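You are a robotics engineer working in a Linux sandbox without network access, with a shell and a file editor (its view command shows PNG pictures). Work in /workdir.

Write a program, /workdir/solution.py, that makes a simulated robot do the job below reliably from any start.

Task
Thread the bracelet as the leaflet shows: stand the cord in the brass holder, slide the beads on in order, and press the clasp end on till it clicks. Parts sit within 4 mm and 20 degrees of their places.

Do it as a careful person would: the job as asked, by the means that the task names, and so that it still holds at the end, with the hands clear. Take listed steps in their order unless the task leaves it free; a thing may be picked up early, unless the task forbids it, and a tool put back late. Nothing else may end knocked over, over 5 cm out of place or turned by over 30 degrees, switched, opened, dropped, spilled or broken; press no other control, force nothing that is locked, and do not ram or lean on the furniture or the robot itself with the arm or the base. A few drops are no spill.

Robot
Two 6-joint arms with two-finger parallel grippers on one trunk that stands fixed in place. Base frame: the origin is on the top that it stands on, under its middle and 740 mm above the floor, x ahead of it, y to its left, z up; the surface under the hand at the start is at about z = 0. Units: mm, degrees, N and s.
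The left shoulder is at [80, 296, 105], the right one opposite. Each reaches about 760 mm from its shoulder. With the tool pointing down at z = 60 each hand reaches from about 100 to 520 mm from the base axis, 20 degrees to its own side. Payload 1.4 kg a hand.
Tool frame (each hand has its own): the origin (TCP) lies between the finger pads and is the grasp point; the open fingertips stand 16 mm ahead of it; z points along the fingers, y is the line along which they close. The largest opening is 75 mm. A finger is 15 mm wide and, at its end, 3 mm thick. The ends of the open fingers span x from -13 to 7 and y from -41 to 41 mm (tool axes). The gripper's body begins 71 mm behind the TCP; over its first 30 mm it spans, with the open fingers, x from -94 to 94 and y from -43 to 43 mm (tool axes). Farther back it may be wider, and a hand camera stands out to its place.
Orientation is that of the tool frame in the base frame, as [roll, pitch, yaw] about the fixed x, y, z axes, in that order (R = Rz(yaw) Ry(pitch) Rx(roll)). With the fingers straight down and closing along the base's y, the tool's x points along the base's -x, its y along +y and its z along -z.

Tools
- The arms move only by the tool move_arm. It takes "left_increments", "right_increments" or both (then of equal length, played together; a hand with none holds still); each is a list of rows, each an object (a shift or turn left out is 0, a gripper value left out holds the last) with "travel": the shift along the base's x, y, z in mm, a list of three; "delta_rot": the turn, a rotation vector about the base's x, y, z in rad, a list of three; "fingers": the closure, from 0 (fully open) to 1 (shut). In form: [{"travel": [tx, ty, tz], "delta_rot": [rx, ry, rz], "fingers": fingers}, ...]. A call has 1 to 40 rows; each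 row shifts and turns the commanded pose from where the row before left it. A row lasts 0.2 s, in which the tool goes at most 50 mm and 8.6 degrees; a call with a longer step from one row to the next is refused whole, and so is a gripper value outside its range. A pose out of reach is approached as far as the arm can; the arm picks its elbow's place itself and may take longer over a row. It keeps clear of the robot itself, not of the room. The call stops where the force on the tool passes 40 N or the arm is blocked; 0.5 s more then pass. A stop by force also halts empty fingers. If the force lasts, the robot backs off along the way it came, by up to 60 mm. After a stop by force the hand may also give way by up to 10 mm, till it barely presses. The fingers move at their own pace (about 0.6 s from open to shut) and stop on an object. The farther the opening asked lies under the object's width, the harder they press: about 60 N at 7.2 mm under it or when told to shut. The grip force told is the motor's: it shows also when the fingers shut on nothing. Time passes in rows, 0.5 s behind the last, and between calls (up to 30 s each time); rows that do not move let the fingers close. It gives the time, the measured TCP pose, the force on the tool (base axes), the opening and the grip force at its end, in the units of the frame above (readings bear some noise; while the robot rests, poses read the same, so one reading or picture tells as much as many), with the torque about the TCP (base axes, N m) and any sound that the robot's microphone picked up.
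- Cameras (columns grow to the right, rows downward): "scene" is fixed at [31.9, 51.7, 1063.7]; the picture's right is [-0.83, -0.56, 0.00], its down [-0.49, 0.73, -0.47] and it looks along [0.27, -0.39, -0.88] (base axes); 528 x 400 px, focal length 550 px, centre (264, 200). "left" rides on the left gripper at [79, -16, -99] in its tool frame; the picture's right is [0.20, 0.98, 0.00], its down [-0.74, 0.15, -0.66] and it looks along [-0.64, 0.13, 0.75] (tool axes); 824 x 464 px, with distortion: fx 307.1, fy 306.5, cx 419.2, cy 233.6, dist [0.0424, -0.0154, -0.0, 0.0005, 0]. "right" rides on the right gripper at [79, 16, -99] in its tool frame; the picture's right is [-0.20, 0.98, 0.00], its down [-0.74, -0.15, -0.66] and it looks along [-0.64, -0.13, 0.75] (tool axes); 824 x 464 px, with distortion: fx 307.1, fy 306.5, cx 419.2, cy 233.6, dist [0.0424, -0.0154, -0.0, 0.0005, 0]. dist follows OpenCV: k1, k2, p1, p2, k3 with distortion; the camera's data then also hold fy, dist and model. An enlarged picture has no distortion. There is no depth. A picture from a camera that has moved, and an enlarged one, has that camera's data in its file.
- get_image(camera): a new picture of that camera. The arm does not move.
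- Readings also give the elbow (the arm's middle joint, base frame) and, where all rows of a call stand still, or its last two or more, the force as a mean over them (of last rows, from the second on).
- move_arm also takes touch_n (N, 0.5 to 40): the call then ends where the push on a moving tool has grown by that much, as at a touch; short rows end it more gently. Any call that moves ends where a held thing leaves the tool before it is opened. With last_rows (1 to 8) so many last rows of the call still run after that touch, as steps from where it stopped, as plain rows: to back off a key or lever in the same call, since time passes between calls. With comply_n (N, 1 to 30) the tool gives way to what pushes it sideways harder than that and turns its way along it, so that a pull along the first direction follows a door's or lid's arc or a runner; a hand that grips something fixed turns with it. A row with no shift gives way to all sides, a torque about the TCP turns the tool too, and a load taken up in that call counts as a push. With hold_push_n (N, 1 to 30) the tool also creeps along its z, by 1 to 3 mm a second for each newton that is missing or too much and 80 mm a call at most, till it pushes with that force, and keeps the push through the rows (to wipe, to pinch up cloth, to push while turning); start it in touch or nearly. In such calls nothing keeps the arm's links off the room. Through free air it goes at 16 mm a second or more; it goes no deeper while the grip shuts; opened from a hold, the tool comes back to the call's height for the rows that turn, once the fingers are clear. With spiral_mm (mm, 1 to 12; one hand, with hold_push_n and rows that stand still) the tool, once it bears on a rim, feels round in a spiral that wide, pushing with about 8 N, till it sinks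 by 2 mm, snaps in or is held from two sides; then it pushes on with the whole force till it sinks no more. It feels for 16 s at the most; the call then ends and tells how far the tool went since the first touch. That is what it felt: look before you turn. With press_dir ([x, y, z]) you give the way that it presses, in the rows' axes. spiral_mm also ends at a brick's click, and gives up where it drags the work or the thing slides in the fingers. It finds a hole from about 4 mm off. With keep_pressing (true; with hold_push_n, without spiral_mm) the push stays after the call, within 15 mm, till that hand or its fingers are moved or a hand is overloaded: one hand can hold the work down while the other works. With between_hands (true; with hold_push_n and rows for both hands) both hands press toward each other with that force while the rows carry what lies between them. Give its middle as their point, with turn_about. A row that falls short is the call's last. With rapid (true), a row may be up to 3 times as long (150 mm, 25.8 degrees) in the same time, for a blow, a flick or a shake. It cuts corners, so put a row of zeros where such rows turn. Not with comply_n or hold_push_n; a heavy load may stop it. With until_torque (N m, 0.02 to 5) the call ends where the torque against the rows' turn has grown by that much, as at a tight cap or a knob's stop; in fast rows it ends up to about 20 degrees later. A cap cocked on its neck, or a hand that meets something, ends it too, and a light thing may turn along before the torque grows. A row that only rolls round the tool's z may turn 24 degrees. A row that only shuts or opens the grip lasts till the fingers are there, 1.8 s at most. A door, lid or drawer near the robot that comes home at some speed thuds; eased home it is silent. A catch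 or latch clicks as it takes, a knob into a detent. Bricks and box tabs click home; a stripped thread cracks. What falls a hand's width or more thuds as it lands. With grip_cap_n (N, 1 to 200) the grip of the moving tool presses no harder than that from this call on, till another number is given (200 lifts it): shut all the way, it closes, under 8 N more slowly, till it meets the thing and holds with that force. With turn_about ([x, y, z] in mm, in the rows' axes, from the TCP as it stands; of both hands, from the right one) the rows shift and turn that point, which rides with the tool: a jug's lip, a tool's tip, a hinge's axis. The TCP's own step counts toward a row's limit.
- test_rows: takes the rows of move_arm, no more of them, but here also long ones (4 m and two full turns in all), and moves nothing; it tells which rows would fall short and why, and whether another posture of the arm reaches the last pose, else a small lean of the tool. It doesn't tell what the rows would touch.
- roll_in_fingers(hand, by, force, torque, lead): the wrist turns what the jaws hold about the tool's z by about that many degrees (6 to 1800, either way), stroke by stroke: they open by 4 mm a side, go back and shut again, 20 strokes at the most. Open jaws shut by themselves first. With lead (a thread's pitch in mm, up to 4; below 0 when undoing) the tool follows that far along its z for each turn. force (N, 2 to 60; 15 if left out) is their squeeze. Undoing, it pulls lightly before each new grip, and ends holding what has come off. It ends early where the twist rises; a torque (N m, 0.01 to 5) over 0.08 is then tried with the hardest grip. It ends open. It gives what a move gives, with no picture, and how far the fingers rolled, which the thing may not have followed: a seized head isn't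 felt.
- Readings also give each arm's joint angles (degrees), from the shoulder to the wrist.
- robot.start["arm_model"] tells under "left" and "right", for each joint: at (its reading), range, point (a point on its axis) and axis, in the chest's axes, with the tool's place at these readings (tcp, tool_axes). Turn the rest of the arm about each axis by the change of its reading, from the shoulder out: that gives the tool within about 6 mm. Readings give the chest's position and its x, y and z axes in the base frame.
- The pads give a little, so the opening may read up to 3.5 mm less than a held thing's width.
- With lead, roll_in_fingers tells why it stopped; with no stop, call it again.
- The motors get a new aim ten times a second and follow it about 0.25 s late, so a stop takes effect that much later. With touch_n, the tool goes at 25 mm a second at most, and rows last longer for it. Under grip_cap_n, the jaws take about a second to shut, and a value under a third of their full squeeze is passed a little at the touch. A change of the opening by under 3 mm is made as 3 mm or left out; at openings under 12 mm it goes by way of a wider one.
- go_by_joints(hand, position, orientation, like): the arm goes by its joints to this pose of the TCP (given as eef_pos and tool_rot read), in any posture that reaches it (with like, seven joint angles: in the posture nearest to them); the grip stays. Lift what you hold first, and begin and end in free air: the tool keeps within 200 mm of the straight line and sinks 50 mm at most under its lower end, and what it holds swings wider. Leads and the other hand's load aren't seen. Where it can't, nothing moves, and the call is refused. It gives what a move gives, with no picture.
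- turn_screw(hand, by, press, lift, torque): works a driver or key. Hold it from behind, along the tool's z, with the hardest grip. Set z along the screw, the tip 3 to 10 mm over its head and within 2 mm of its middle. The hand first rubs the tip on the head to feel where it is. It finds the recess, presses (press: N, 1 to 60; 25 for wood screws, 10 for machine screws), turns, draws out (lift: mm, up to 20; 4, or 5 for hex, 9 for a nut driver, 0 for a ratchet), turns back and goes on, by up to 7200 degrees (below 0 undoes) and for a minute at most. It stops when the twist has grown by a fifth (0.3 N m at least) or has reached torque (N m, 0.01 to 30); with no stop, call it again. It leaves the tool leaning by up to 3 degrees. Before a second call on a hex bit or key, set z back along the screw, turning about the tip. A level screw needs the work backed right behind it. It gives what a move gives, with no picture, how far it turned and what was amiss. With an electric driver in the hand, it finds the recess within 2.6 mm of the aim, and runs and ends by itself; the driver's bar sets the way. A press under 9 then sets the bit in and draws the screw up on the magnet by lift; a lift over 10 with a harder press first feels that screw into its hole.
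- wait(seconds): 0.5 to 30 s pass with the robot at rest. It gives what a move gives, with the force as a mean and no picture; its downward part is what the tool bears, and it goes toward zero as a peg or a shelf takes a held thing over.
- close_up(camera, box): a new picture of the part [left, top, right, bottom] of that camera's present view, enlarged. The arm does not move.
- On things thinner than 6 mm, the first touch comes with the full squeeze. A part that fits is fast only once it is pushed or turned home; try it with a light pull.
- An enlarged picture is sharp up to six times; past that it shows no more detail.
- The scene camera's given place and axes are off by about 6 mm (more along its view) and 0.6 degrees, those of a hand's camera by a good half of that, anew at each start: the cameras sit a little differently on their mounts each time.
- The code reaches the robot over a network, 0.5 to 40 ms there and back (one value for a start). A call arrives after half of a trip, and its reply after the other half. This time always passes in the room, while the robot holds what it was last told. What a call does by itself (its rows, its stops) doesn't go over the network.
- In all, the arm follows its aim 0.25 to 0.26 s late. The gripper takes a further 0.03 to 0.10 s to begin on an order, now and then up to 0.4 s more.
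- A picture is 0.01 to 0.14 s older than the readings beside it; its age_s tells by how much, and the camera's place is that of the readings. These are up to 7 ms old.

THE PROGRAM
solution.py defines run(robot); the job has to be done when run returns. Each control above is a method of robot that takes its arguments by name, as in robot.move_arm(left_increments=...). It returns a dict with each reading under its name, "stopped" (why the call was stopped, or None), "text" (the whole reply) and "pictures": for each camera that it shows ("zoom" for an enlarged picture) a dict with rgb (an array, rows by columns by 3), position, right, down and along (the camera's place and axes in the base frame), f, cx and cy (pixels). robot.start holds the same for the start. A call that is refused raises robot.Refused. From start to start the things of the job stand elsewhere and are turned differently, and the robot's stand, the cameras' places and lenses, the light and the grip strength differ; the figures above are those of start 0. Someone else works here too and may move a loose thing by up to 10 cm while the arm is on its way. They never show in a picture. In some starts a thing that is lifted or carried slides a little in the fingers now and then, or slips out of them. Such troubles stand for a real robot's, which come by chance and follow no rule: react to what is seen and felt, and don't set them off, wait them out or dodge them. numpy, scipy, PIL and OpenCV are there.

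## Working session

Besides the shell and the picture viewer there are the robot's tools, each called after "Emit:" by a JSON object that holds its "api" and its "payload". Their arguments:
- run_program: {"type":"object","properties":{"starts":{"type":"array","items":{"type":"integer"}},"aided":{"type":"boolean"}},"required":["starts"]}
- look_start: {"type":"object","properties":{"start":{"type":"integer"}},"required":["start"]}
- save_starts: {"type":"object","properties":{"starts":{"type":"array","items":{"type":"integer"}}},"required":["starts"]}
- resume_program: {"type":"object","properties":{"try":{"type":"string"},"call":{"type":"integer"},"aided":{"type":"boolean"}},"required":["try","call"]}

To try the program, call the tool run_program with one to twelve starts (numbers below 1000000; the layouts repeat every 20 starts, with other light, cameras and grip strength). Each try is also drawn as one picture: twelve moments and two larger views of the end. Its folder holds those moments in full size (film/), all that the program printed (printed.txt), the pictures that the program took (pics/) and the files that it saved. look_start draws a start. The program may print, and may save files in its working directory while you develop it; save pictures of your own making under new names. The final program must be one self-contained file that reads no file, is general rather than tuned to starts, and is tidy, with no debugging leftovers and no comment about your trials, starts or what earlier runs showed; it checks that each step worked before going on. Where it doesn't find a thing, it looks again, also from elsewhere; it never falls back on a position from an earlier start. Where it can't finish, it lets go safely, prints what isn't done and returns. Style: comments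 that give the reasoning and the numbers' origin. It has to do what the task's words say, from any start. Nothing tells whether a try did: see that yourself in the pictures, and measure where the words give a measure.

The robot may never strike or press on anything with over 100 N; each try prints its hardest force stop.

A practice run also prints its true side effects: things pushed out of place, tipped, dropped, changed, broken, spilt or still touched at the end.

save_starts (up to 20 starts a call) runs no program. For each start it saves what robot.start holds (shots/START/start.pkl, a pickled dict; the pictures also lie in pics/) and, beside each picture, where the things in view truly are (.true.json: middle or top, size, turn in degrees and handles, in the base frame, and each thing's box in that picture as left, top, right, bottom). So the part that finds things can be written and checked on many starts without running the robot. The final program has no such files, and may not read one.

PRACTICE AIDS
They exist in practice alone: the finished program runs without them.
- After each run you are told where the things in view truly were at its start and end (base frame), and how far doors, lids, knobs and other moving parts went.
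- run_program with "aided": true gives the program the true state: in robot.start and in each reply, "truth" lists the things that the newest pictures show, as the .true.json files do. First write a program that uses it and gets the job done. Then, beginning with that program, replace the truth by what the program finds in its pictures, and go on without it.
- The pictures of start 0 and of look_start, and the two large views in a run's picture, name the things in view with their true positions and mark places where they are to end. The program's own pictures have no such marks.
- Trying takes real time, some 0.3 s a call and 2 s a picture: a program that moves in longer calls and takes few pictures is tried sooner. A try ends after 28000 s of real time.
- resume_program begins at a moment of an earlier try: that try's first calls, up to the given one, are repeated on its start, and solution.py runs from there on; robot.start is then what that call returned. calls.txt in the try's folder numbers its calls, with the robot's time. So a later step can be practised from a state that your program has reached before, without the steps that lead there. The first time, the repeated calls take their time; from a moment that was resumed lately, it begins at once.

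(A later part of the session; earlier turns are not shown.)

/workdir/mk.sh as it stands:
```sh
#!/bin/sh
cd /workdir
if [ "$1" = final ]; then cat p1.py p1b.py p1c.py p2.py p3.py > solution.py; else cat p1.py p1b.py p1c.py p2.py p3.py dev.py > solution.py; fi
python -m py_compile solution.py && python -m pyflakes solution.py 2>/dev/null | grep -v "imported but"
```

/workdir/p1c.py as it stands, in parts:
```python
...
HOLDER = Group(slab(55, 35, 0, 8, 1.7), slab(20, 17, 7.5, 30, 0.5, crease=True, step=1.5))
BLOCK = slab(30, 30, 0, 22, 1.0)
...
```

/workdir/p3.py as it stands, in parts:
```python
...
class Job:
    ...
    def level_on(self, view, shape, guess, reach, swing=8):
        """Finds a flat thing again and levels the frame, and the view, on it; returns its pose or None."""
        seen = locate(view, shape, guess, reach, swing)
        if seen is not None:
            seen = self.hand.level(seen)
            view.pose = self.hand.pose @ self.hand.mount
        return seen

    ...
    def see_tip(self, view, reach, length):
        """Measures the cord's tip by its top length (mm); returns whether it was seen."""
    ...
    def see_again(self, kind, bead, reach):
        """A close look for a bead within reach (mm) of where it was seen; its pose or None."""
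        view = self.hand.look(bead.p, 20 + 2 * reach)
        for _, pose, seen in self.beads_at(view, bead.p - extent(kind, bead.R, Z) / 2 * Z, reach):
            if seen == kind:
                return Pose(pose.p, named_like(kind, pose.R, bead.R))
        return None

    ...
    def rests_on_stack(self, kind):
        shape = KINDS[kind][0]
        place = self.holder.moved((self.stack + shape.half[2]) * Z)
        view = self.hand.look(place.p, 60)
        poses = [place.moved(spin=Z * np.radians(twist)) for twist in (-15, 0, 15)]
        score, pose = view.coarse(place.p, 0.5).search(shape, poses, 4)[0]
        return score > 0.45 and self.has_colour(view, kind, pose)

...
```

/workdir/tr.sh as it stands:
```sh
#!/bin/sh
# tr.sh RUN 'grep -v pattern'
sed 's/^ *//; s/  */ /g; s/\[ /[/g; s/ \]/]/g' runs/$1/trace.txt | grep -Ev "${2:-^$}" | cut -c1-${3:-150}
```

Emit:
{"api": "run_program", "payload": {"starts": [22,24,32,35,36,39], "aided": true}}

```text
start 22: the program ran to its end; ended at 666 s after 681 calls; force stops 0; side effects: none; picture: runs/018_start22/film.png
truly, at the start (base frame, mm): silver ribbed spacer middle [263.0, -32.0, 9.0], turned -55.0 degrees; teal ceramic bead middle [329.0, -470.0, 11.0], turned -94.0 degrees; gold barrel bead middle [222.0, -52.0, 10.0], turned -84.0 degrees; red ceramic bead middle [375.0, -465.0, 11.0], turned -65.0 degrees; crystal barrel middle [261.0, -131.0, 14.0], turned -51.0 degrees; red ceramic bead middle [318.0, -383.0, 11.0], turned -86.0 degrees; gold barrel bead middle [302.0, -111.0, 10.0], turned -63.0 degrees; teal ceramic bead middle [369.0, -421.0, 11.0], turned -102.0 degrees; silver ribbed spacer middle [242.0, -92.0, 9.0], turned -47.0 degrees; brown bracelet cord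 middle [482.0, -96.0, 104.0], turned -95.0 degrees; silver clasp end middle [364.0, -378.0, 12.0], turned -83.0 degrees; oak spacer tube middle [425.0, 175.0, 60.0], turned -90.0 degrees; spring comb middle [367.0, 175.0, 60.0], turned -90.0 degrees; plain loom side middle [432.0, 380.0, 6.0], turned -90.0 degrees; bolted loom side middle [317.0, 380.0, 61.0], turned -90.0 degrees; warp roller middle [309.0, 175.0, 72.0], turned -90.0 degrees
truly, at the end (base frame, mm): silver ribbed spacer middle [376.0, -200.0, 140.0], turned -86.0 degrees; teal ceramic bead middle [377.0, -199.0, 48.0], turned -90.0 degrees; gold barrel bead middle [377.0, -200.0, 117.0], turned -89.0 degrees; red ceramic bead middle [377.0, -200.0, 105.0], turned -80.0 degrees; crystal barrel middle [377.0, -200.0, 89.0], turned -90.0 degrees; red ceramic bead middle [376.0, -200.0, 72.0], turned -95.0 degrees; gold barrel bead middle [378.0, -199.0, 60.0], turned -90.0 degrees; teal ceramic bead middle [378.0, -201.0, 129.0], turned -89.0 degrees; silver ribbed spacer middle [377.0, -199.0, 38.0], turned -90.0 degrees; brown bracelet cord middle [377.0, -200.0, 112.0], turned -90.0 degrees; silver clasp end middle [377.0, -200.0, 207.0], turned -90.0 degrees; oak spacer tube middle [425.0, 175.0, 60.0], turned -90.0 degrees; spring comb middle [367.0, 175.0, 60.0], turned -90.0 degrees; plain loom side middle [432.0, 380.0, 6.0], turned -90.0 degrees; bolted loom side middle [317.0, 380.0, 61.0], turned -90.0 degrees; warp roller middle [309.0, 175.0, 72.0], turned -90.0 degrees
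The bracelet is threaded and its clasp end has clicked.
calls 681 pics 90 t 666 cpu 26 tries --++++++++++ []

start 24: the program ran to its end; ended at 665 s after 646 calls; force stops 0; side effects: none; picture: runs/018_start24/film.png
truly, at the start (base frame, mm): silver ribbed spacer middle [340.0, 104.0, 9.0], turned -89.0 degrees; teal ceramic bead middle [196.0, -262.0, 11.0], turned -132.0 degrees; gold barrel bead middle [295.0, 111.0, 10.0], turned -118.0 degrees; red ceramic bead middle [235.0, -285.0, 11.0], turned -103.0 degrees; crystal barrel middle [282.0, 24.0, 14.0], turned -85.0 degrees; red ceramic bead middle [241.0, -186.0, 11.0], turned -124.0 degrees; gold barrel bead middle [328.0, 17.0, 10.0], turned -97.0 degrees; teal ceramic bead middle [258.0, -247.0, 11.0], turned -140.0 degrees; silver ribbed spacer middle [289.0, 67.0, 9.0], turned -81.0 degrees; brown bracelet cord middle [462.0, 2.0, 104.0], turned -100.0 degrees; silver clasp end middle [281.0, -210.0, 12.0], turned -121.0 degrees; oak spacer tube middle [425.0, 275.0, 60.0], turned -90.0 degrees; spring comb middle [367.0, 275.0, 60.0], turned -90.0 degrees; warp roller middle [309.0, 275.0, 72.0], turned -90.0 degrees; oak parts rack middle [367.0, 275.0, 18.0], turned -90.0 degrees; red roller knob middle [367.0, 202.0, 10.0], turned -90.0 degrees
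truly, at the end (base frame, mm): silver ribbed spacer middle [378.0, -100.0, 140.0], turned -89.0 degrees; red ceramic bead middle [377.0, -99.0, 72.0], turned -92.0 degrees; teal ceramic bead middle [376.0, -100.0, 129.0], turned -92.0 degrees; brown bracelet cord middle [377.0, -100.0, 112.0], turned -89.0 degrees; silver clasp end middle [377.0, -100.0, 207.0], turned -90.0 degrees; oak spacer tube middle [425.0, 275.0, 60.0], turned -90.0 degrees; spring comb middle [367.0, 275.0, 60.0], turned -90.0 degrees; warp roller middle [309.0, 275.0, 72.0], turned -90.0 degrees; oak parts rack middle [367.0, 275.0, 18.0], turned -90.0 degrees; red roller knob middle [367.0, 202.0, 10.0], turned -90.0 degrees; black ratchet disc middle [432.0, 202.0, 5.0], turned -90.0 degrees; blue ceramic bead middle [219.0, -224.0, 11.0], turned -127.0 degrees; brass thumb nut middle [305.0, 202.0, 6.0], turned -90.0 degrees; ceramic bead tray middle [238.0, -236.0, 7.0], turned -120.0 degrees; plain loom side middle [432.0, 480.0, 6.0], turned -90.0 degrees; bolted loom side middle [317.0, 480.0, 61.0], turned -90.0 degrees
The bracelet is threaded and its clasp end has clicked.
calls 646 pics 98 t 665 cpu 41 tries ++++++++-++ []

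start 32: the program ran to its end; ended at 1215 s after 1169 calls; force stops 0; side effects: none; picture: runs/018_start32/film.png
truly, at the start (base frame, mm): silver ribbed spacer middle [229.0, 75.0, 9.0], turned -50.0 degrees; gold barrel bead middle [189.0, 51.0, 10.0], turned -79.0 degrees; red ceramic bead middle [297.0, -248.0, 11.0], turned -69.0 degrees; crystal barrel middle [235.0, -24.0, 14.0], turned -46.0 degrees; gold barrel bead middle [274.0, -1.0, 10.0], turned -58.0 degrees; teal ceramic bead middle [294.0, -204.0, 11.0], turned -106.0 degrees; silver ribbed spacer middle [212.0, 13.0, 9.0], turned -42.0 degrees; brown bracelet cord middle [388.0, 75.0, 104.0], turned -90.0 degrees; silver clasp end middle [292.0, -160.0, 12.0], turned -87.0 degrees; oak spacer tube middle [425.0, 275.0, 60.0], turned -90.0 degrees; spring comb middle [367.0, 275.0, 60.0], turned -90.0 degrees; warp roller middle [309.0, 275.0, 72.0], turned -90.0 degrees; oak parts rack middle [367.0, 275.0, 18.0], turned -90.0 degrees; red roller knob middle [367.0, 202.0, 10.0], turned -90.0 degrees; black ratchet disc middle [432.0, 202.0, 5.0], turned -90.0 degrees; brass thumb nut middle [305.0, 202.0, 6.0], turned -90.0 degrees
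truly, at the end (base frame, mm): silver ribbed spacer middle [377.0, -100.0, 38.0], turned -89.0 degrees; teal ceramic bead middle [378.0, -101.0, 48.0], turned -87.0 degrees; gold barrel bead middle [377.0, -99.0, 117.0], turned -77.0 degrees; red ceramic bead middle [377.0, -100.0, 105.0], turned -104.0 degrees; crystal barrel middle [377.0, -100.0, 89.0], turned -86.0 degrees; red ceramic bead middle [377.0, -100.0, 72.0], turned -86.0 degrees; gold barrel bead middle [377.0, -100.0, 60.0], turned -90.0 degrees; teal ceramic bead middle [377.0, -99.0, 129.0], turned -77.0 degrees; silver ribbed spacer middle [378.0, -99.0, 140.0], turned 88.0 degrees; brown bracelet cord middle [377.0, -100.0, 112.0], turned -90.0 degrees; silver clasp end middle [376.0, -100.0, 207.0], turned 94.0 degrees; oak spacer tube middle [425.0, 275.0, 60.0], turned -90.0 degrees; spring comb middle [367.0, 275.0, 60.0], turned -90.0 degrees; warp roller middle [309.0, 275.0, 72.0], turned -90.0 degrees; oak parts rack middle [367.0, 275.0, 18.0], turned -90.0 degrees; red roller knob middle [367.0, 202.0, 10.0], turned -90.0 degrees
Stopped, as the clasp end did not click. Not done: put on the clasp
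calls 1169 pics 184 t 1215 cpu 85 tries +++++-+++-++ []

start 35: the program ran to its end; ended at 987 s after 746 calls; force stops 0; side effects: none; picture: runs/018_start35/film.png
truly, at the start (base frame, mm): teal ceramic bead middle [403.0, -473.0, 11.0], turned -80.0 degrees; gold barrel bead middle [153.0, -80.0, 10.0], turned -73.0 degrees; red ceramic bead middle [446.0, -456.0, 11.0], turned -51.0 degrees; crystal barrel middle [206.0, -150.0, 14.0], turned -40.0 degrees; red ceramic bead middle [372.0, -391.0, 11.0], turned -72.0 degrees; gold barrel bead middle [243.0, -122.0, 10.0], turned -52.0 degrees; teal ceramic bead middle [430.0, -415.0, 11.0], turned -88.0 degrees; silver ribbed spacer middle [179.0, -115.0, 9.0], turned -36.0 degrees; brown bracelet cord middle [430.0, -92.0, 104.0], turned -80.0 degrees; silver clasp end middle [415.0, -374.0, 12.0], turned -69.0 degrees; oak spacer tube middle [425.0, 175.0, 60.0], turned -90.0 degrees; spring comb middle [367.0, 175.0, 60.0], turned -90.0 degrees; plain loom side middle [432.0, 380.0, 6.0], turned -90.0 degrees; bolted loom side middle [317.0, 380.0, 61.0], turned -90.0 degrees; warp roller middle [309.0, 175.0, 72.0], turned -90.0 degrees; oak parts rack middle [367.0, 175.0, 18.0], turned -90.0 degrees
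truly, at the end (base frame, mm): teal ceramic bead middle [376.0, -201.0, 129.0], turned -104.0 degrees; brown bracelet cord middle [377.0, -200.0, 112.0], turned -90.0 degrees; oak spacer tube middle [425.0, 175.0, 60.0], turned -90.0 degrees; spring comb middle [367.0, 175.0, 60.0], turned -90.0 degrees; plain loom side middle [432.0, 380.0, 6.0], turned -90.0 degrees; bolted loom side middle [317.0, 380.0, 61.0], turned -90.0 degrees; warp roller middle [309.0, 175.0, 72.0], turned -90.0 degrees; oak parts rack middle [367.0, 175.0, 18.0], turned -90.0 degrees; red roller knob middle [367.0, 102.0, 10.0], turned -90.0 degrees; black ratchet disc middle [432.0, 102.0, 5.0], turned -90.0 degrees; loom leaflet middle [626.0, 380.0, 133.0], turned -90.0 degrees; brass thumb nut middle [305.0, 102.0, 6.0], turned -90.0 degrees; oak spacer tube middle [425.0, 585.0, 60.0], turned -90.0 degrees; spring comb middle [367.0, 585.0, 60.0], turned -90.0 degrees; blue ceramic bead middle [389.0, -434.0, 11.0], turned -76.0 degrees; oak parts rack middle [367.0, 585.0, 18.0], turned -90.0 degrees
Stopped, as no loose clasp bead was found. Not done: put on the clasp
calls 746 pics 126 t 987 cpu 304 tries +++++++++ ['642:stopped in row 11 (right hand): the held thing left the tool; the comm']

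start 36: the program ran to its end; ended at 126 s after 117 calls; force stops 0; side effects: none; picture: runs/018_start36/film.png
truly, at the start (base frame, mm): silver ribbed spacer middle [230.0, 124.0, 9.0], turned -64.0 degrees; teal ceramic bead middle [323.0, -344.0, 11.0], turned -87.0 degrees; gold barrel bead middle [186.0, 111.0, 10.0], turned -93.0 degrees; red ceramic bead middle [367.0, -333.0, 11.0], turned -58.0 degrees; crystal barrel middle [212.0, 26.0, 14.0], turned -60.0 degrees; red ceramic bead middle [301.0, -259.0, 11.0], turned -79.0 degrees; gold barrel bead middle [256.0, 40.0, 10.0], turned -72.0 degrees; teal ceramic bead middle [356.0, -290.0, 11.0], turned -95.0 degrees; silver ribbed spacer middle [199.0, 69.0, 9.0], turned -56.0 degrees; brown bracelet cord middle [356.0, 22.0, 104.0], turned -75.0 degrees; silver clasp end middle [346.0, -248.0, 12.0], turned -76.0 degrees; oak spacer tube middle [325.0, 275.0, 60.0], turned -90.0 degrees; ceramic bead tray middle [334.0, -296.0, 7.0], turned -76.0 degrees; blue ceramic bead middle [312.0, -301.0, 11.0], turned -83.0 degrees; spring comb middle [267.0, 275.0, 60.0], turned -90.0 degrees; black ratchet disc middle [332.0, 202.0, 5.0], turned -90.0 degrees
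truly, at the end (base frame, mm): silver ribbed spacer middle [127.0, 54.0, 5.0], turned -13.0 degrees; teal ceramic bead middle [323.0, -344.0, 11.0], turned -87.0 degrees; gold barrel bead middle [186.0, 111.0, 10.0], turned -93.0 degrees; red ceramic bead middle [367.0, -333.0, 11.0], turned -58.0 degrees; crystal barrel middle [212.0, 26.0, 14.0], turned -60.0 degrees; red ceramic bead middle [301.0, -259.0, 11.0], turned -79.0 degrees; gold barrel bead middle [256.0, 40.0, 10.0], turned -72.0 degrees; teal ceramic bead middle [356.0, -290.0, 11.0], turned -95.0 degrees; silver ribbed spacer middle [199.0, 69.0, 9.0], turned -56.0 degrees; brown bracelet cord middle [277.0, -100.0, 112.0], turned -89.0 degrees; silver clasp end middle [346.0, -248.0, 12.0], turned -76.0 degrees; oak spacer tube middle [325.0, 275.0, 60.0], turned -90.0 degrees; spring comb middle [267.0, 275.0, 60.0], turned -90.0 degrees; black ratchet disc middle [332.0, 202.0, 5.0], turned -90.0 degrees; oak parts rack middle [267.0, 275.0, 18.0], turned -90.0 degrees; red roller knob middle [267.0, 202.0, 10.0], turned -90.0 degrees
Stopped, as there is no clear way to the tip of the cord. Not done: put on the spacer; put on the teal; put on the gold; put on the red; put on the crystal; put on the red; put on the gold; put on the teal; put on the spacer; put on the clasp
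calls 117 pics 24 t 126 cpu 16 tries  []

start 39: the program ran to its end; ended at 270 s after 264 calls; force stops 0; side effects: none; picture: runs/018_start39/film.png
truly, at the start (base frame, mm): silver ribbed spacer middle [193.0, 32.0, 9.0], turned -67.0 degrees; teal ceramic bead middle [250.0, -408.0, 11.0], turned -66.0 degrees; gold barrel bead middle [148.0, 21.0, 10.0], turned -96.0 degrees; red ceramic bead middle [288.0, -382.0, 11.0], turned -37.0 degrees; crystal barrel middle [169.0, -64.0, 14.0], turned -63.0 degrees; red ceramic bead middle [199.0, -336.0, 11.0], turned -58.0 degrees; gold barrel bead middle [213.0, -53.0, 10.0], turned -75.0 degrees; teal ceramic bead middle [262.0, -346.0, 11.0], turned -74.0 degrees; silver ribbed spacer middle [158.0, -21.0, 9.0], turned -59.0 degrees; brown bracelet cord middle [351.0, -11.0, 104.0], turned -64.0 degrees; silver clasp end middle [237.0, -310.0, 12.0], turned -55.0 degrees; oak spacer tube middle [375.0, 225.0, 60.0], turned -90.0 degrees; spring comb middle [317.0, 225.0, 60.0], turned -90.0 degrees; oak parts rack middle [317.0, 225.0, 18.0], turned -90.0 degrees; warp roller middle [259.0, 225.0, 72.0], turned -90.0 degrees; plain loom side middle [382.0, 430.0, 6.0], turned -90.0 degrees
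truly, at the end (base frame, mm): silver ribbed spacer middle [193.0, 33.0, 9.0], turned -68.0 degrees; teal ceramic bead middle [328.0, -151.0, 49.0], turned -76.0 degrees; gold barrel bead middle [148.0, 22.0, 10.0], turned -97.0 degrees; red ceramic bead middle [288.0, -382.0, 11.0], turned -37.0 degrees; crystal barrel middle [168.0, -64.0, 14.0], turned -64.0 degrees; red ceramic bead middle [321.0, -273.0, 7.0], turned -83.0 degrees; gold barrel bead middle [327.0, -149.0, 61.0], turned -78.0 degrees; teal ceramic bead middle [262.0, -346.0, 11.0], turned -74.0 degrees; silver ribbed spacer middle [326.0, -150.0, 38.0], turned -90.0 degrees; brown bracelet cord middle [327.0, -150.0, 112.0], turned -91.0 degrees; silver clasp end middle [237.0, -310.0, 12.0], turned -55.0 degrees; oak spacer tube middle [375.0, 225.0, 60.0], turned -90.0 degrees; spring comb middle [317.0, 225.0, 60.0], turned -90.0 degrees; oak parts rack middle [317.0, 225.0, 18.0], turned -90.0 degrees; warp roller middle [259.0, 225.0, 72.0], turned -90.0 degrees; plain loom side middle [382.0, 430.0, 6.0], turned -90.0 degrees
Stopped, as there is no clear way to the tip of the cord. Not done: put on the red; put on the crystal; put on the red; put on the gold; put on the teal; put on the spacer; put on the clasp
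calls 264 pics 43 t 270 cpu 18 tries +++ []
```

```bash
cd /workdir && echo "true" >> mk.sh && cat > ev.sh <<'E'
#!/bin/sh
# notable events of runs: ev.sh GLOB
for d in runs/$1; do echo "== $d: $(grep -c set_down $d/trace.txt) set_downs, $(grep -c '^ *scan' $d/trace.txt) scans, $(grep -c '^ *survey' $d/trace.txt) surveys, lean $(grep cord_lean $d/trace.txt | tail -1 | sed 's/.*= //')"
sed 's/^ *//; s/  */ /g; s/\[ /[/g; s/ \]/]/g' $d/trace.txt | grep -nE 'BLOCKED|stopped|see_again.*None|see_tip.*False|rests_on_stack.*False|level_on.*(HOLDER|BLOCK).*None|left the|slip' | cut -c1-${2:-150} | head -${3:-8}; done
E
chmod +x ev.sh; ./ev.sh '018*'; ./tr.sh 018_start36 '^go|^~' | tail -22; ./tr.sh 018_start39 '^go|^~' | tail -20
```

```text
== runs/018_start22: 0 set_downs, 2 scans, 1 surveys, lean 23
214:rests_on_stack(spacer) = False
== runs/018_start24: 0 set_downs, 5 scans, 1 surveys, lean 31
114:see_again(spacer,<[354.7 98.3 3.3] y91 t0.0>,8) = None
181:rests_on_stack(spacer) = False
336:see_again(red,<[235.9 -287.1 10.3] y77 t0.0>,25) = None
788:see_again(clasp,<[282.7 -207.2 5.] y65 t0.0>,25) = None
== runs/018_start32: 5 set_downs, 12 scans, 1 surveys, lean 29
123:creep [1.6 0.4 -17.5] -> [0. 0. -1.7] in 17 BLOCKED
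134:creep [3.2 2.2 -17.1] -> [0.4 2.1 -2.3] in 17 BLOCKED
190:see_again(spacer,<[177.1 -63.4 2.5] y-25 t0.0>,8) = None
400:see_again(red,<[294.6 -246.9 11.1] y113 t0.0>,25) = None
802:creep [2.2 2.7 -0.6] -> [0.5 0.7 -1.] in 11 BLOCKED
848:see_again(spacer,<[175.6 -62.3 8.2] y-25 t0.0>,8) = None
863:see_again(spacer,<[191.9 -59.2 1.3] y155 t0.0>,25) = None
881:see_again(spacer,<[180.7 -60. -0.8] y156 t0.0>,8) = None
== runs/018_start35: 1 set_downs, 31 scans, 3 surveys, lean 15
169:rests_on_stack(spacer) = False
182:see_again(teal,<[430.8 -412.6 9.5] y92 t0.0>,25) = None
700:creep [4.5 2.4 -16.1] -> [1.6 3.2 -6.4] in 14 BLOCKED
826:.642 t653.1 n27 [-80.3 175.3 171.8] -> [239.3, -317.4, 173.5] F [0.5, 0.8, -0.9] w 0.2 thud stopped in row 11 (right hand): the held thing left th
== runs/018_start36: 1 set_downs, 2 scans, 1 surveys, lean 17
116:see_again(spacer,<[199.5 88.3 15.] y132 t0.0>,25) = None
== runs/018_start39: 1 set_downs, 2 scans, 1 surveys, lean 15
174:rests_on_stack(spacer) = False
onto_cord(spacer,<[4.8 0. 14.4] y-90 t27.6>)
travel(<[229.7 -92.7 247.5] y-176 t27.6>) = False
set_down(spacer,<[4.8 0. 14.4] y-90 t27.6>)
.102 t111.3 n12 [-100.5 -74. -6.9] -> [127.3, 57.6, 76.5] F [0.8, 0.8, -0.5] w 13.8 
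travel(<[125.6 56.2 69.4] y-100 t27.6>,(<[125. 53.3 18.4] y-100 t27.6>)) = True
# silver ribbed spacer [128.0, 48.0, 55.0] -14.0 3
level_on(v23,TRAY,<[223.1 82.9 0.] y-69 t0.0>,35) = <[241.1 102.1 -0.] y-68 t0.0>
.104 t112.9 n5 [-0.7 -0.3 -39.1] -> [125.7, 56.6, 41.1] F [-0.8, 0.4, 0.9] w 13.8 
.105 t113.8 n2 [0. 0. -3.] -> [125.4, 56.6, 37.3] F [0.6, 0.5, 0.5] w 13.8 
.106 t114.7 n2 [0. 0. -3.] -> [125.7, 56.7, 34.2] F [-0.1, 0.3, -0.2] w 13.8 
.107 t115.6 n2 [0. 0. -3.] -> [125.8, 56.4, 31.6] F [-0.2, 0.5, 0.4] w 13.8 
.108 t116.5 n2 [0. 0. -3.] -> [126.1, 56.5, 28.3] F [0.0, -0.6, 0.5] w 13.8 
.109 t117.5 n2 [0. 0. -3.] -> [125.9, 56.7, 25.5] F [-1.2, 0.6, 1.0] w 13.8 
.110 t118.4 n2 [0. 0. -3.] -> [126.2, 58.6, 25.4] F [0.1, 0.1, 2.3] w 13.8 
.111 t119.3 n2 [0. 0. -3.] -> [126.4, 59.7, 25.4] F [0.2, -0.8, 3.5] w 13.8 
.112 t120.2 n2 [0. 0. -3.] -> [126.7, 61.8, 25.3] F [-0.3, -0.5, 5.5] w 13.8 
.113 t121.1 n2 [0. 0. 6.2] -> [126.8, 61.7, 25.6] F [-0.2, -1.6, 1.8] w 13.8 
lower(35) = 15.80
.114 t122.0 n1 [0. 0. 0.] -> [126.6, 61.2, 24.8] F [-0.25, -0.39, 0.68] w 25.8 
.115 t123.3 n4 [0. 0. 55.] -> [126.0, 55.2, 70.9] F [-0.7, 0.2, -0.6] w 25.8 
.117 t125.8 n10 [-33.8 -177.7 99.3] -> [91.2, -120.8, 172.4] F [0.4, 0.5, -0.9] w 25.8 
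travel(<[92.2 -122.9 168.] y-100 t3.6>) = True
travel(<[304.4 -275.7 68.9] y-174 t28.3>,(<[301.4 -276. 17.9] y-174 t28.3>)) = True
# red ceramic bead [307.0, -275.0, 57.0] -83.0 1
level_on(v42,TRAY,<[240.7 -359.6 0.] y-56 t0.0>,35) = None
.249 t255.5 n4 [2. 0.2 -33.7] -> [306.2, -275.4, 35.6] F [0.5, -0.8, 0.4] w 16.8 
.250 t256.4 n2 [0. 0. -3.] -> [306.5, -275.3, 32.6] F [-0.8, 0.8, 0.5] w 16.8 
.251 t257.3 n2 [0. 0. -3.] -> [307.1, -275.3, 29.1] F [-0.3, -0.5, 0.5] w 16.8 
.252 t258.2 n2 [0. 0. -3.] -> [307.3, -275.5, 25.9] F [-0.4, 0.5, 0.0] w 16.8 
.253 t259.1 n2 [0. 0. -3.] -> [307.2, -275.6, 22.9] F [0.0, 0.6, -0.2] w 16.8 
.254 t260.0 n2 [0. 0. -3.] -> [307.4, -275.7, 19.9] F [-0.3, 0.3, 0.2] w 16.8 
.255 t260.9 n2 [0. 0. -3.] -> [307.7, -275.6, 17.1] F [1.1, 1.1, 0.8] w 16.8 
.256 t261.9 n2 [0. 0. -3.] -> [308.7, -274.7, 15.4] F [-0.9, -0.7, 2.4] w 16.8 
.257 t262.8 n2 [0. 0. -3.] -> [310.7, -274.3, 15.2] F [-0.7, 0.5, 4.4] w 16.8 
.258 t263.7 n2 [0. 0. -3.] -> [313.0, -274.2, 15.0] F [-2.1, -0.5, 5.9] w 16.8 
.259 t264.6 n2 [0. 0. -3.] -> [316.8, -274.1, 14.3] F [-1.8, 0.6, 8.5] w 16.8 
.260 t265.5 n2 [0. 0. 6.7] -> [316.3, -274.1, 14.6] F [0.2, -0.4, 0.0] w 16.8 
lower(35) = 21.30
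.261 t266.4 n1 [0. 0. 0.] -> [314.2, -274.4, 13.6] F [0.74, -0.21, 0.71] w 28.8 
.262 t267.8 n4 [0. 0. 55.] -> [306.5, -275.4, 62.5] F [0.3, -0.7, -2.5] w 28.8 
.264 t270.3 n10 [-66.9 -5.4 107.9] -> [240.4, -281.2, 170.9] F [-0.1, -0.9, -0.5] w 28.8 
travel(<[239.1 -281. 172.8] y-174 t5.4>) = True
```

```bash
cd /workdir && ./tr.sh 018_start32 '^go|^~|^travel|^see_again|^level_on' 170 | tail -42; ./tr.sh 018_start35 '^go|^~' 260 | grep -A14 -B5 'left the tool'
```

```text
see_tip(v182,10,14) = True
creep [-0.7 -0.3 -11.2] -> [-0. -0.4 -0.1] in 6 
# silver clasp end [376.0, -101.0, 223.0] 98.0 7
in_hand(v183,clasp,<[-1.1 -0.1 11.4] y-90 t36.3>) = <[0. 0.1 11.9] y-91 t26.2>
see_tip(v183,10,14) = True
creep [-0.6 0.7 -5.3] -> [0.2 -0.2 -0.3] in 5 
.1140 t1181.3 n2 [0. 0. -3.] -> [369.0, -100.8, 222.6] F [1.1, 0.4, 1.2] w 14.5 
.1141 t1182.2 n2 [0. 0. -3.] -> [369.1, -100.3, 219.4] F [-0.4, 0.0, -0.1] w 14.5 
.1142 t1183.2 n2 [0. 0. -2.2] -> [369.2, -100.2, 218.5] F [1.6, 0.1, 0.6] w 14.5 
.1143 t1184.1 n2 [0. 0. -2.] -> [369.4, -100.1, 218.0] F [0.4, -0.1, 2.0] w 14.5 
lower(8.85) = 8.00
AIM -0.4 got -0.6 hit
= True
.1144 t1185.1 n2 [0. 0. -3.] -> [369.8, -100.0, 217.5] F [0.4, -0.4, 2.0] w 14.5 
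.1145 t1186.0 n2 [0. 0. -3.] -> [369.9, -100.1, 217.3] F [1.0, 0.0, 3.8] w 14.5 
.1146 t1186.9 n2 [0. 0. -3.] -> [369.7, -100.1, 217.1] F [-1.1, 0.0, 4.2] w 14.5 
.1147 t1187.9 n2 [0. 0. 6.1] -> [369.6, -100.7, 217.8] F [-1.3, -1.0, -1.0] w 14.5 
lower(8) = 0.90
press([0. 0.1 11.9])
.1148 t1188.8 n2 [0. 0. 0.] -> [369.2, -100.2, 217.7] F [-0.41, -0.71, 0.66] w 14.2 
.1149 t1189.9 n3 [-6.7 -3.1 -12.] -> [369.3, -100.4, 217.1] F [-0.33, -0.29, 3.58] w 14.2 
.1150 t1191.1 n3 [-6. -2.7 -9.5] -> [368.9, -100.5, 215.9] F [1.2, 0.68, 7.76] w 14.2 
.1151 t1192.2 n3 [-6. -2.9 -9.1] -> [368.6, -100.2, 215.4] F [0.74, 0.49, 9.25] w 14.2 
.1152 t1193.3 n3 [-6. -3.2 -8.6] -> [368.2, -99.9, 214.8] F [0.21, -0.17, 11.55] w 14.2 
.1153 t1194.5 n3 [-6. -3.6 -8.1] -> [367.7, -100.7, 214.1] F [0.37, 0.4, 14.0] w 14.2 
.1154 t1195.6 n3 [-5.9 -3.2 -7.6] -> [367.1, -100.7, 213.3] F [-0.72, -0.4, 15.94] w 14.2 
.1155 t1196.8 n3 [-5.7 -3.4 -7.2] -> [367.4, -101.2, 211.9] F [-1.17, -0.49, 17.5] w 14.2 
.1156 t1197.9 n3 [-6. -3.2 -6.7] -> [366.6, -101.3, 207.8] F [-0.39, 0.33, 19.45] w 14.2 
.1157 t1199.0 n3 [-5.7 -3.2 -6.2] -> [366.7, -101.7, 206.0] F [0.53, 0.76, 21.04] w 14.2 
.1158 t1200.2 n3 [-5.8 -3.1 -5.7] -> [366.7, -101.8, 205.6] F [0.08, 0.71, 23.26] w 14.2 
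.1159 t1201.3 n3 [-5.9 -3.1 -5.2] -> [366.6, -101.4, 205.2] F [-0.21, 0.17, 25.1] w 14.2 
.1160 t1202.4 n3 [-5.9 -3.4 -4.6] -> [366.6, -101.7, 204.3] F [-0.08, 0.38, 26.32] w 14.2 
.1161 t1203.6 n3 [-6. -3.2 -4.1] -> [366.4, -101.8, 203.4] F [-0.62, 0.82, 27.92] w 14.2 
.1162 t1204.7 n3 [-5.9 -3.2 -3.6] -> [366.2, -101.5, 202.5] F [-0.54, 0.59, 30.43] w 14.2 
.1163 t1205.8 n3 [-5.8 -3.4 -3.1] -> [366.3, -101.9, 202.1] F [-1.78, -0.17, 30.46] w 14.2 
.1164 t1209.6 n16 [89.1 47.9 101.2] -> [369.7, -101.1, 214.0] F [-0.6, -0.5, -0.1] w 14.2 
= False
let_go()
.1165 t1210.5 n1 [0. 0. 0.] -> [369.4, -100.4, 213.5] F [-0.98, -0.97, -1.32] w 30.0 
.1166 t1211.8 n4 [-50. -2.1 -0.] -> [319.5, -101.2, 213.6] F [1.3, 1.2, 1.0] w 30.0 
.1167 t1213.0 n3 [-18.5 -2.9 2.2] -> [298.9, -106.1, 215.5] F [-0.4, -0.6, 0.3] w 30.0 
.1169 t1215.2 n8 [-109.1 -68.7 -45.6] -> [191.8, -173.0, 170.2] F [0.4, -0.9, 0.9] w 30.0 
creep [1.3 0.9 -0.4] -> [-0.5 -0.1 -0.1] in 1 
.639 t648.5 n2 [0. 0. 0.] -> [412.8, -377.8, 20.8] F [-0.32, -0.1, 0.28] w 14.4 
.640 t650.0 n5 [0. 0. 55.] -> [411.5, -377.4, 71.4] F [0.8, -1.1, -1.1] w 14.4 
= <[2.8 0. 11.4] y-90 t27.9>
onto_cord(clasp,<[2.8 0. 11.4] y-90 t27.9>)
.642 t653.1 n27 [-80.3 175.3 171.8] -> [239.3, -317.4, 173.5] F [0.5, 0.8, -0.9] w 0.2 thud stopped in row 11 (right hand): the held thing left the tool; the commanded pose is now the measured one
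# silver clasp end [143.0, -361.0, 8.0] 80.0 90
.644 t655.5 n2 [0. 0. 15.] -> [238.4, -317.3, 187.4] F [-1.3, -0.1, -0.4] w 0.2 
pick(clasp)
find(clasp)
scan([239.3 -317.4 0.])
.645 t656.6 n1 [0. 0. 0.] -> [238.9, -317.0, 187.7] F [-0.89, -0.09, -1.4] w 74.8 
.647 t658.1 n5 [-39.9 3.4 -17.6] -> [199.4, -314.0, 171.5] F [0.7, 0.6, 0.1] w 74.8 
travel(<[199.2 -313.5 173.6] y174 t7.5>) = True
scan([200.8 -108. 0.])
.649 t669.3 n1 [0. 0. 0.] -> [199.2, -314.1, 171.3] F [0.62, 0.61, 0.36] w 74.8 
.651 t673.4 n18 [-8.9 191.6 -1.3] -> [189.3, -124.8, 169.5] F [0.3, -1.1, -0.3] w 74.8 
travel(<[190.1 -122.6 173.6] y-126 t3.6>) = True
level_on(v102,TRAY,<[200.8 -108. 0.] y-50 t0.0>,35) = <[196.9 -110. 0.] y-50 t0.0>
scan([412.2 -425.4 0.])
```

```bash
cd /workdir && ls && wc -l p1.py p1b.py p1c.py p2.py p3.py dev.py && cat mk.sh tr.sh ev.sh && cat p1.py
```

```text
__pycache__
dev.py
ed.py
ev.sh
exp.py
kin.py
kin0.py
lay.py
ld.py
lib0.py
lib1.py
mk.sh
mont.py
my
off.py
p1.py
p1b.py
p1c.py
p2.py
p3.py
pics
runs
scan.py
shots
show.py
shp.py
solution.py
start0
t1.py
t10.py
t11.py
t12.py
t13.py
t14.py
t15.py
t16.py
t17.py
t2.py
t20.py
t21.py
t3.py
t4.py
t5.py
t6.py
t7.py
t8.py
t9.py
tr.sh
vis0.py
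  256 p1.py
   29 p1b.py
   57 p1c.py
  296 p2.py
  631 p3.py
   94 dev.py
 1363 total
#!/bin/sh
cd /workdir
if [ "$1" = final ]; then cat p1.py p1b.py p1c.py p2.py p3.py > solution.py; else cat p1.py p1b.py p1c.py p2.py p3.py dev.py > solution.py; fi
python -m py_compile solution.py && python -m pyflakes solution.py 2>/dev/null | grep -v "imported but"
true
#!/bin/sh
# tr.sh RUN 'grep -v pattern'
sed 's/^ *//; s/  */ /g; s/\[ /[/g; s/ \]/]/g' runs/$1/trace.txt | grep -Ev "${2:-^$}" | cut -c1-${3:-150}
#!/bin/sh
# notable events of runs: ev.sh GLOB
for d in runs/$1; do echo "== $d: $(grep -c set_down $d/trace.txt) set_downs, $(grep -c '^ *scan' $d/trace.txt) scans, $(grep -c '^ *survey' $d/trace.txt) surveys, lean $(grep cord_lean $d/trace.txt | tail -1 | sed 's/.*= //')"
sed 's/^ *//; s/  */ /g; s/\[ /[/g; s/ \]/]/g' $d/trace.txt | grep -nE 'BLOCKED|stopped|see_again.*None|see_tip.*False|rests_on_stack.*False|level_on.*(HOLDER|BLOCK).*None|left the|slip' | cut -c1-${2:-150} | head -${3:-8}; done
import colorsys
import copy
import itertools
import re

import cv2
import numpy as np
from scipy.ndimage import gaussian_filter1d
from scipy.spatial.transform import Rotation

X, Y, Z = np.eye(3)


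def turn(w):
    """The matrix of a rotation vector (rad)."""
    return cv2.Rodrigues(np.asarray(w, float))[0]


def turn_z(degrees):
    return turn(Z * np.radians(degrees))


def rotvec(R):
    return Rotation.from_matrix(R).as_rotvec()


def unit(v):
    return v / (np.linalg.norm(v, axis=-1, keepdims=True) + 1e-12)


def bearing(v):
    return np.degrees(np.arctan2(v[1], v[0]))


def aligned(R, direction):
    """R, turned so that whichever of its axes is nearest to the direction lies along it."""
    parts = direction @ R
    axis = abs(parts).argmax()
    return turn(np.cross(R[:, axis], direction * np.sign(parts[axis]))) @ R


class Pose:
    """A rigid placement; a @ b composes two, a(points) moves points."""

    def __init__(self, p=(0, 0, 0), R=np.eye(3)):
        self.p, self.R = np.array(p, float), np.array(R, float)

    def __call__(self, points):
        return np.asarray(points, float) @ self.R.T + self.p

    def __matmul__(self, other):
        return Pose(self(other.p), self.R @ other.R)

    def inv(self):
        return Pose(-self.p @ self.R, self.R.T)

    def moved(self, shift=0, spin=(0, 0, 0)):
        return Pose(self.p + shift, turn(spin) @ self.R)


def oval(a, b, z, power=3.0, count=72):
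    """A superellipse with half axes a and b at height z."""
    t = (np.arange(count) + 0.5) * 2 * np.pi / count
    c, s = np.cos(t), np.sin(t)
    r = (abs(c) ** power + abs(s) ** power) ** (-1 / power)
    return np.stack([a * r * c, b * r * s, np.full(count, z)], 1)


def around(loop, step):
    """Evenly spaced points on a closed polygon, with its direction at each."""
    edge = np.roll(loop, -1, 0) - loop
    ends = np.cumsum(np.linalg.norm(edge, axis=1))
    at = np.arange(step / 2, ends[-1], step)
    i = np.searchsorted(ends, at)
    along = unit(edge[i])
    return loop[i] + edge[i] - along * (ends[i] - at)[:, None], along


class Solid:
    """A convex body, known by its silhouette and by the rims drawn on its two end faces."""

    def __init__(self, skin, top=(), bottom=(), step=0.5):
        self.skin, self.step = np.vstack(skin), step
        self.rims = [(rim, 1) for rim in top] + [(rim, -1) for rim in bottom]

    def silhouette(self, eye):
        ahead = unit(self.skin.mean(0) - eye)
        side = unit(np.cross(ahead, np.eye(3)[np.argmin(abs(ahead))]))
        rays = (self.skin - eye) @ np.array([side, np.cross(ahead, side), ahead]).T
        flat = (1000 * rays[:, :2] / rays[:, 2:]).astype('f4')
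        return self.skin[cv2.convexHull(flat, returnPoints=False)[:, 0]]

    def outline(self, eye):
        """Points and directions of the edges seen from eye (all in the body's frame)."""
        loops = [self.silhouette(eye)]
        loops += [rim for rim, side in self.rims if unit(eye - rim[0])[2] * side > 0.15]
        parts = [around(loop, self.step) for loop in loops]
        return np.vstack([p for p, _ in parts]), np.vstack([d for _, d in parts])


class View:
    """A picture, freed of distortion, and the pose of the camera that took it."""

    def __init__(self, picture):
        self.rgb, self.f = picture['rgb'], picture['f']
        self.centre = np.array([picture['cx'], picture['cy']])
        self.size = np.array(self.rgb.shape[1::-1])
        if picture.get('dist') is not None:
            cx, cy = self.centre - 0.5
            lens = np.array([[self.f, 0, cx], [0, picture['fy'], cy], [0, 0, 1]])
            ideal = np.array([[self.f, 0, cx], [0, self.f, cy], [0, 0, 1]])
            maps = cv2.initUndistortRectifyMap(lens, np.array(picture['dist']), None, ideal,
                                               tuple(self.size), cv2.CV_32FC1)
            self.rgb = cv2.remap(self.rgb, *maps, cv2.INTER_CUBIC, borderMode=cv2.BORDER_REPLICATE)
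        self.smooth = cv2.GaussianBlur(self.rgb.astype('f4'), (0, 0), 0.8)
        axes = np.array([picture['right'], picture['down'], picture['along']]).T
        self.pose = Pose(picture['position'], Rotation.from_matrix(axes).as_matrix())

    def within(self, frame):
        """The same view, with everything to be given in that frame."""
        view = copy.copy(self)
        view.pose = frame.inv() @ self.pose
        return view

    def woody(self):
        """The same view with red less blue for its picture: wood and brass alone stand out."""
        view = copy.copy(self)
        red, blue = self.smooth[..., :1], self.smooth[..., 2:]
        view.smooth = (250 * (red - blue) / (red + blue + 40)).repeat(3, 2)
        return view

    def overhead(self, centre, half, grain):
        """The view as if its camera were turned straight down: a level shift then only shifts
        the picture. It covers half (mm) to each side of centre, at grain mm a pixel."""
        view = copy.copy(self)
        view.pose = Pose(self.pose.p, np.diag([1, -1, -1]))
        view.f, view.size = (self.pose.p - centre)[2] / grain, np.full(2, int(2 * half / grain))
        view.centre = view.size / 2 + (self.pose.p - centre)[:2] * [1, -1] / grain
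        steps = (np.arange(view.size[0]) + 0.5 - view.size[0] / 2) * grain
        uv = self.project(centre + steps[None, :, None] * X - steps[:, None, None] * Y)
        blur = 0.4 * grain * self.scale(centre)
        view.smooth = self.sample(uv, cv2.GaussianBlur(self.smooth, (0, 0), min(blur, 3)))
        view.smooth[~self.shows(uv, 1)] = np.nan
        return view

    def project(self, points):
        d = self.pose.inv()(points)
        return self.centre + self.f * d[..., :2] / np.maximum(d[..., 2:], 1)

    def shows(self, uv, margin=4):
        return ((uv > margin) & (uv < self.size - margin)).all(-1)

    def scale(self, point):
        """Pixels per millimetre at that point."""
        return self.f / max(self.pose.inv()(point)[2], 1)

    def sample(self, uv, image=None):
        uv = (uv - 0.5).astype('f4')
        return cv2.remap(self.smooth if image is None else image, uv[..., 0], uv[..., 1],
                         cv2.INTER_LINEAR, borderMode=cv2.BORDER_REPLICATE)

    def outline(self, shape, pose, keep=None):
        """The shape's edges in this picture: points in space, pixels and pixel normals."""
        points, along = shape.outline(pose.inv()(self.pose.p))
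        points, along = pose(points), along @ pose.R.T
        uv = self.project(points)
        tangent = unit(self.project(points + 0.05 * along) - uv)
        ok = self.shows(uv) & (True if keep is None else keep(points))
        return points[ok], uv[ok], tangent[ok, ::-1] * [-1, 1]

    def edges(self, uv, normal, reach):
        """Along each normal: how far off the likeliest edge lies (pixels), and how clear it is."""
        t = np.arange(-np.ceil(reach) - 1.5, np.ceil(reach) + 1.6, 0.5)
        line = uv[:, None] + t[:, None] * normal[:, None]
        tangent = normal[:, None, ::-1] * [-1, 1]
        profile = sum(self.sample(line + k * tangent) for k in (-2, 0, 2)) / 3
        slope = np.linalg.norm(profile[:, 2:] - profile[:, :-2], axis=2)
        before, mid, after, t = slope[:, :-2], slope[:, 1:-1], slope[:, 2:], t[2:-2]
        # Clear edges count alike, however bright: a glint must not outbid the true rim.
        clear = mid / (mid + 8) * (mid >= after) * (mid > before) * (mid > 2)
        pick = np.arange(len(uv)), (clear * np.exp(-0.5 * (t / reach) ** 2)).argmax(1)
        a, b, c = before[pick], mid[pick], after[pick]
        return t[pick[1]] + 0.25 * (a - c) / np.minimum(a - 2 * b + c, -1e-6), clear[pick]

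    def fit(self, shape, pose, shift, spin, reaches, keep=None, prior=None):
        """Draws the pose onto the edges; returns it and the share of the outline found.

        shift (mm) and spin (degrees) tell how far, along and about the base axes, the truth
        may lie from the prior pose."""
        prior = prior or pose
        trust = np.diag(1 / np.r_[np.ones(3) * shift, np.radians(np.ones(3) * spin)] ** 2)
        share = 0
        for reach in reaches:
            points, uv, normal = self.outline(shape, pose, keep)
            if len(uv) < 12:
                return pose, 0
            miss, clear = self.edges(uv, normal, reach)
            d = self.pose.inv()(points)
            slant = -(normal * d[:, :2]).sum(1) / d[:, 2]
            pull = (np.c_[normal, slant] * self.f / d[:, 2:]) @ self.pose.R.T
            J = np.c_[pull, np.cross(points - pose.p, pull)]
            drift = np.r_[pose.p - prior.p, rotvec(pose.R @ prior.R.T)]
            noise, step = max(0.6, reach / 4), np.zeros(6)
            for _ in range(6):
                # Neighbouring edge points err alike, so a whole outline counts as 40 readings.
                weight = 40 / len(uv) * clear / (noise ** 2 + (miss - J @ step) ** 2)
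                step = np.linalg.solve(J.T * weight @ J + trust, J.T * weight @ miss - trust @ drift)
            pose = pose.moved(step[:3], step[3:])
            share = np.mean((abs(miss - J @ step) < 1) * np.minimum(2 * clear, 1))
        return pose, share

    def match(self, shape, pose, shift, spin, grain, keep=None, prior=None):
        """Fits from coarse (grain mm a pixel) to fine; the share is that of the coarse fit."""
        prior = prior or pose
        pose, share = self.coarse(pose.p, grain).fit(shape, pose, shift, spin, (6, 4, 3, 2), keep, prior)
        return self.fit(shape, pose, shift, spin, (3, 2, 2), keep, prior)[0], share

    def colour(self, shape, pose, white):
        """Hue (degrees) and saturation of what lies inside the shape's silhouette."""
        uv = self.project(pose(0.85 * shape.silhouette(pose.inv()(self.pose.p))))
        mask = cv2.fillConvexPoly(np.zeros(self.smooth.shape[:2], 'u1'), uv.astype('i4'), 1)
        hue, saturation, _ = colorsys.rgb_to_hsv(*(cv2.mean(self.smooth, mask)[:3] / white + 1e-3))
        return 360 * hue, saturation

    def search(self, shape, poses, reach, keep=None):
        """Slides each pose up to reach (mm) across the picture; returns (score, pose), best first.

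        Only the direction of edges is compared, so that colour, light and reflections matter
        little."""
        gx, gy = (cv2.Sobel(self.smooth, -1, *d, scale=1 / 8) for d in ((1, 0), (0, 1)))
        field = np.dstack([(gx * gx - gy * gy).sum(2), 2 * (gx * gy).sum(2)])
        field = np.nan_to_num(field / ((gx * gx + gy * gy).sum(2)[..., None] + 30))
        r = int(reach * self.scale(poses[0].p)) + 1
        field = cv2.copyMakeBorder(field, *[r] * 4, cv2.BORDER_CONSTANT)
        found = []
        for pose in poses:
            _, uv, normal = self.outline(shape, pose, keep)
            if len(uv) < 12:
                continue
            cells = uv.astype(int) + r
            low, high = cells.min(0), cells.max(0) + 1
            stamp = np.zeros((*(high - low)[::-1], 2), 'f4')
            np.add.at(stamp, tuple((cells - low).T[::-1]),
                      np.c_[normal[:, 0] ** 2 - normal[:, 1] ** 2, 2 * normal.prod(1)] / len(uv))
            window = field[low[1] - r:high[1] + r, low[0] - r:high[0] + r]
            _, score, _, at = cv2.minMaxLoc(cv2.matchTemplate(window, stamp, cv2.TM_CCORR))
            shift = self.pose.R[:, :2] @ (np.array(at) - r) / self.scale(pose.p)
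            found.append((score, pose.moved(shift)))
        return sorted(found, key=lambda f: -f[0])

    def coarse(self, point, grain):
        """The view shrunk to grain mm a pixel at that point."""
        view, k = copy.copy(self), min(1, 1 / (grain * self.scale(point)))
        view.smooth = cv2.resize(self.smooth, None, fx=k, fy=k, interpolation=cv2.INTER_AREA)
        view.f, view.centre, view.size = self.f * k, self.centre * k, np.array(view.smooth.shape[1::-1])
        return view
```

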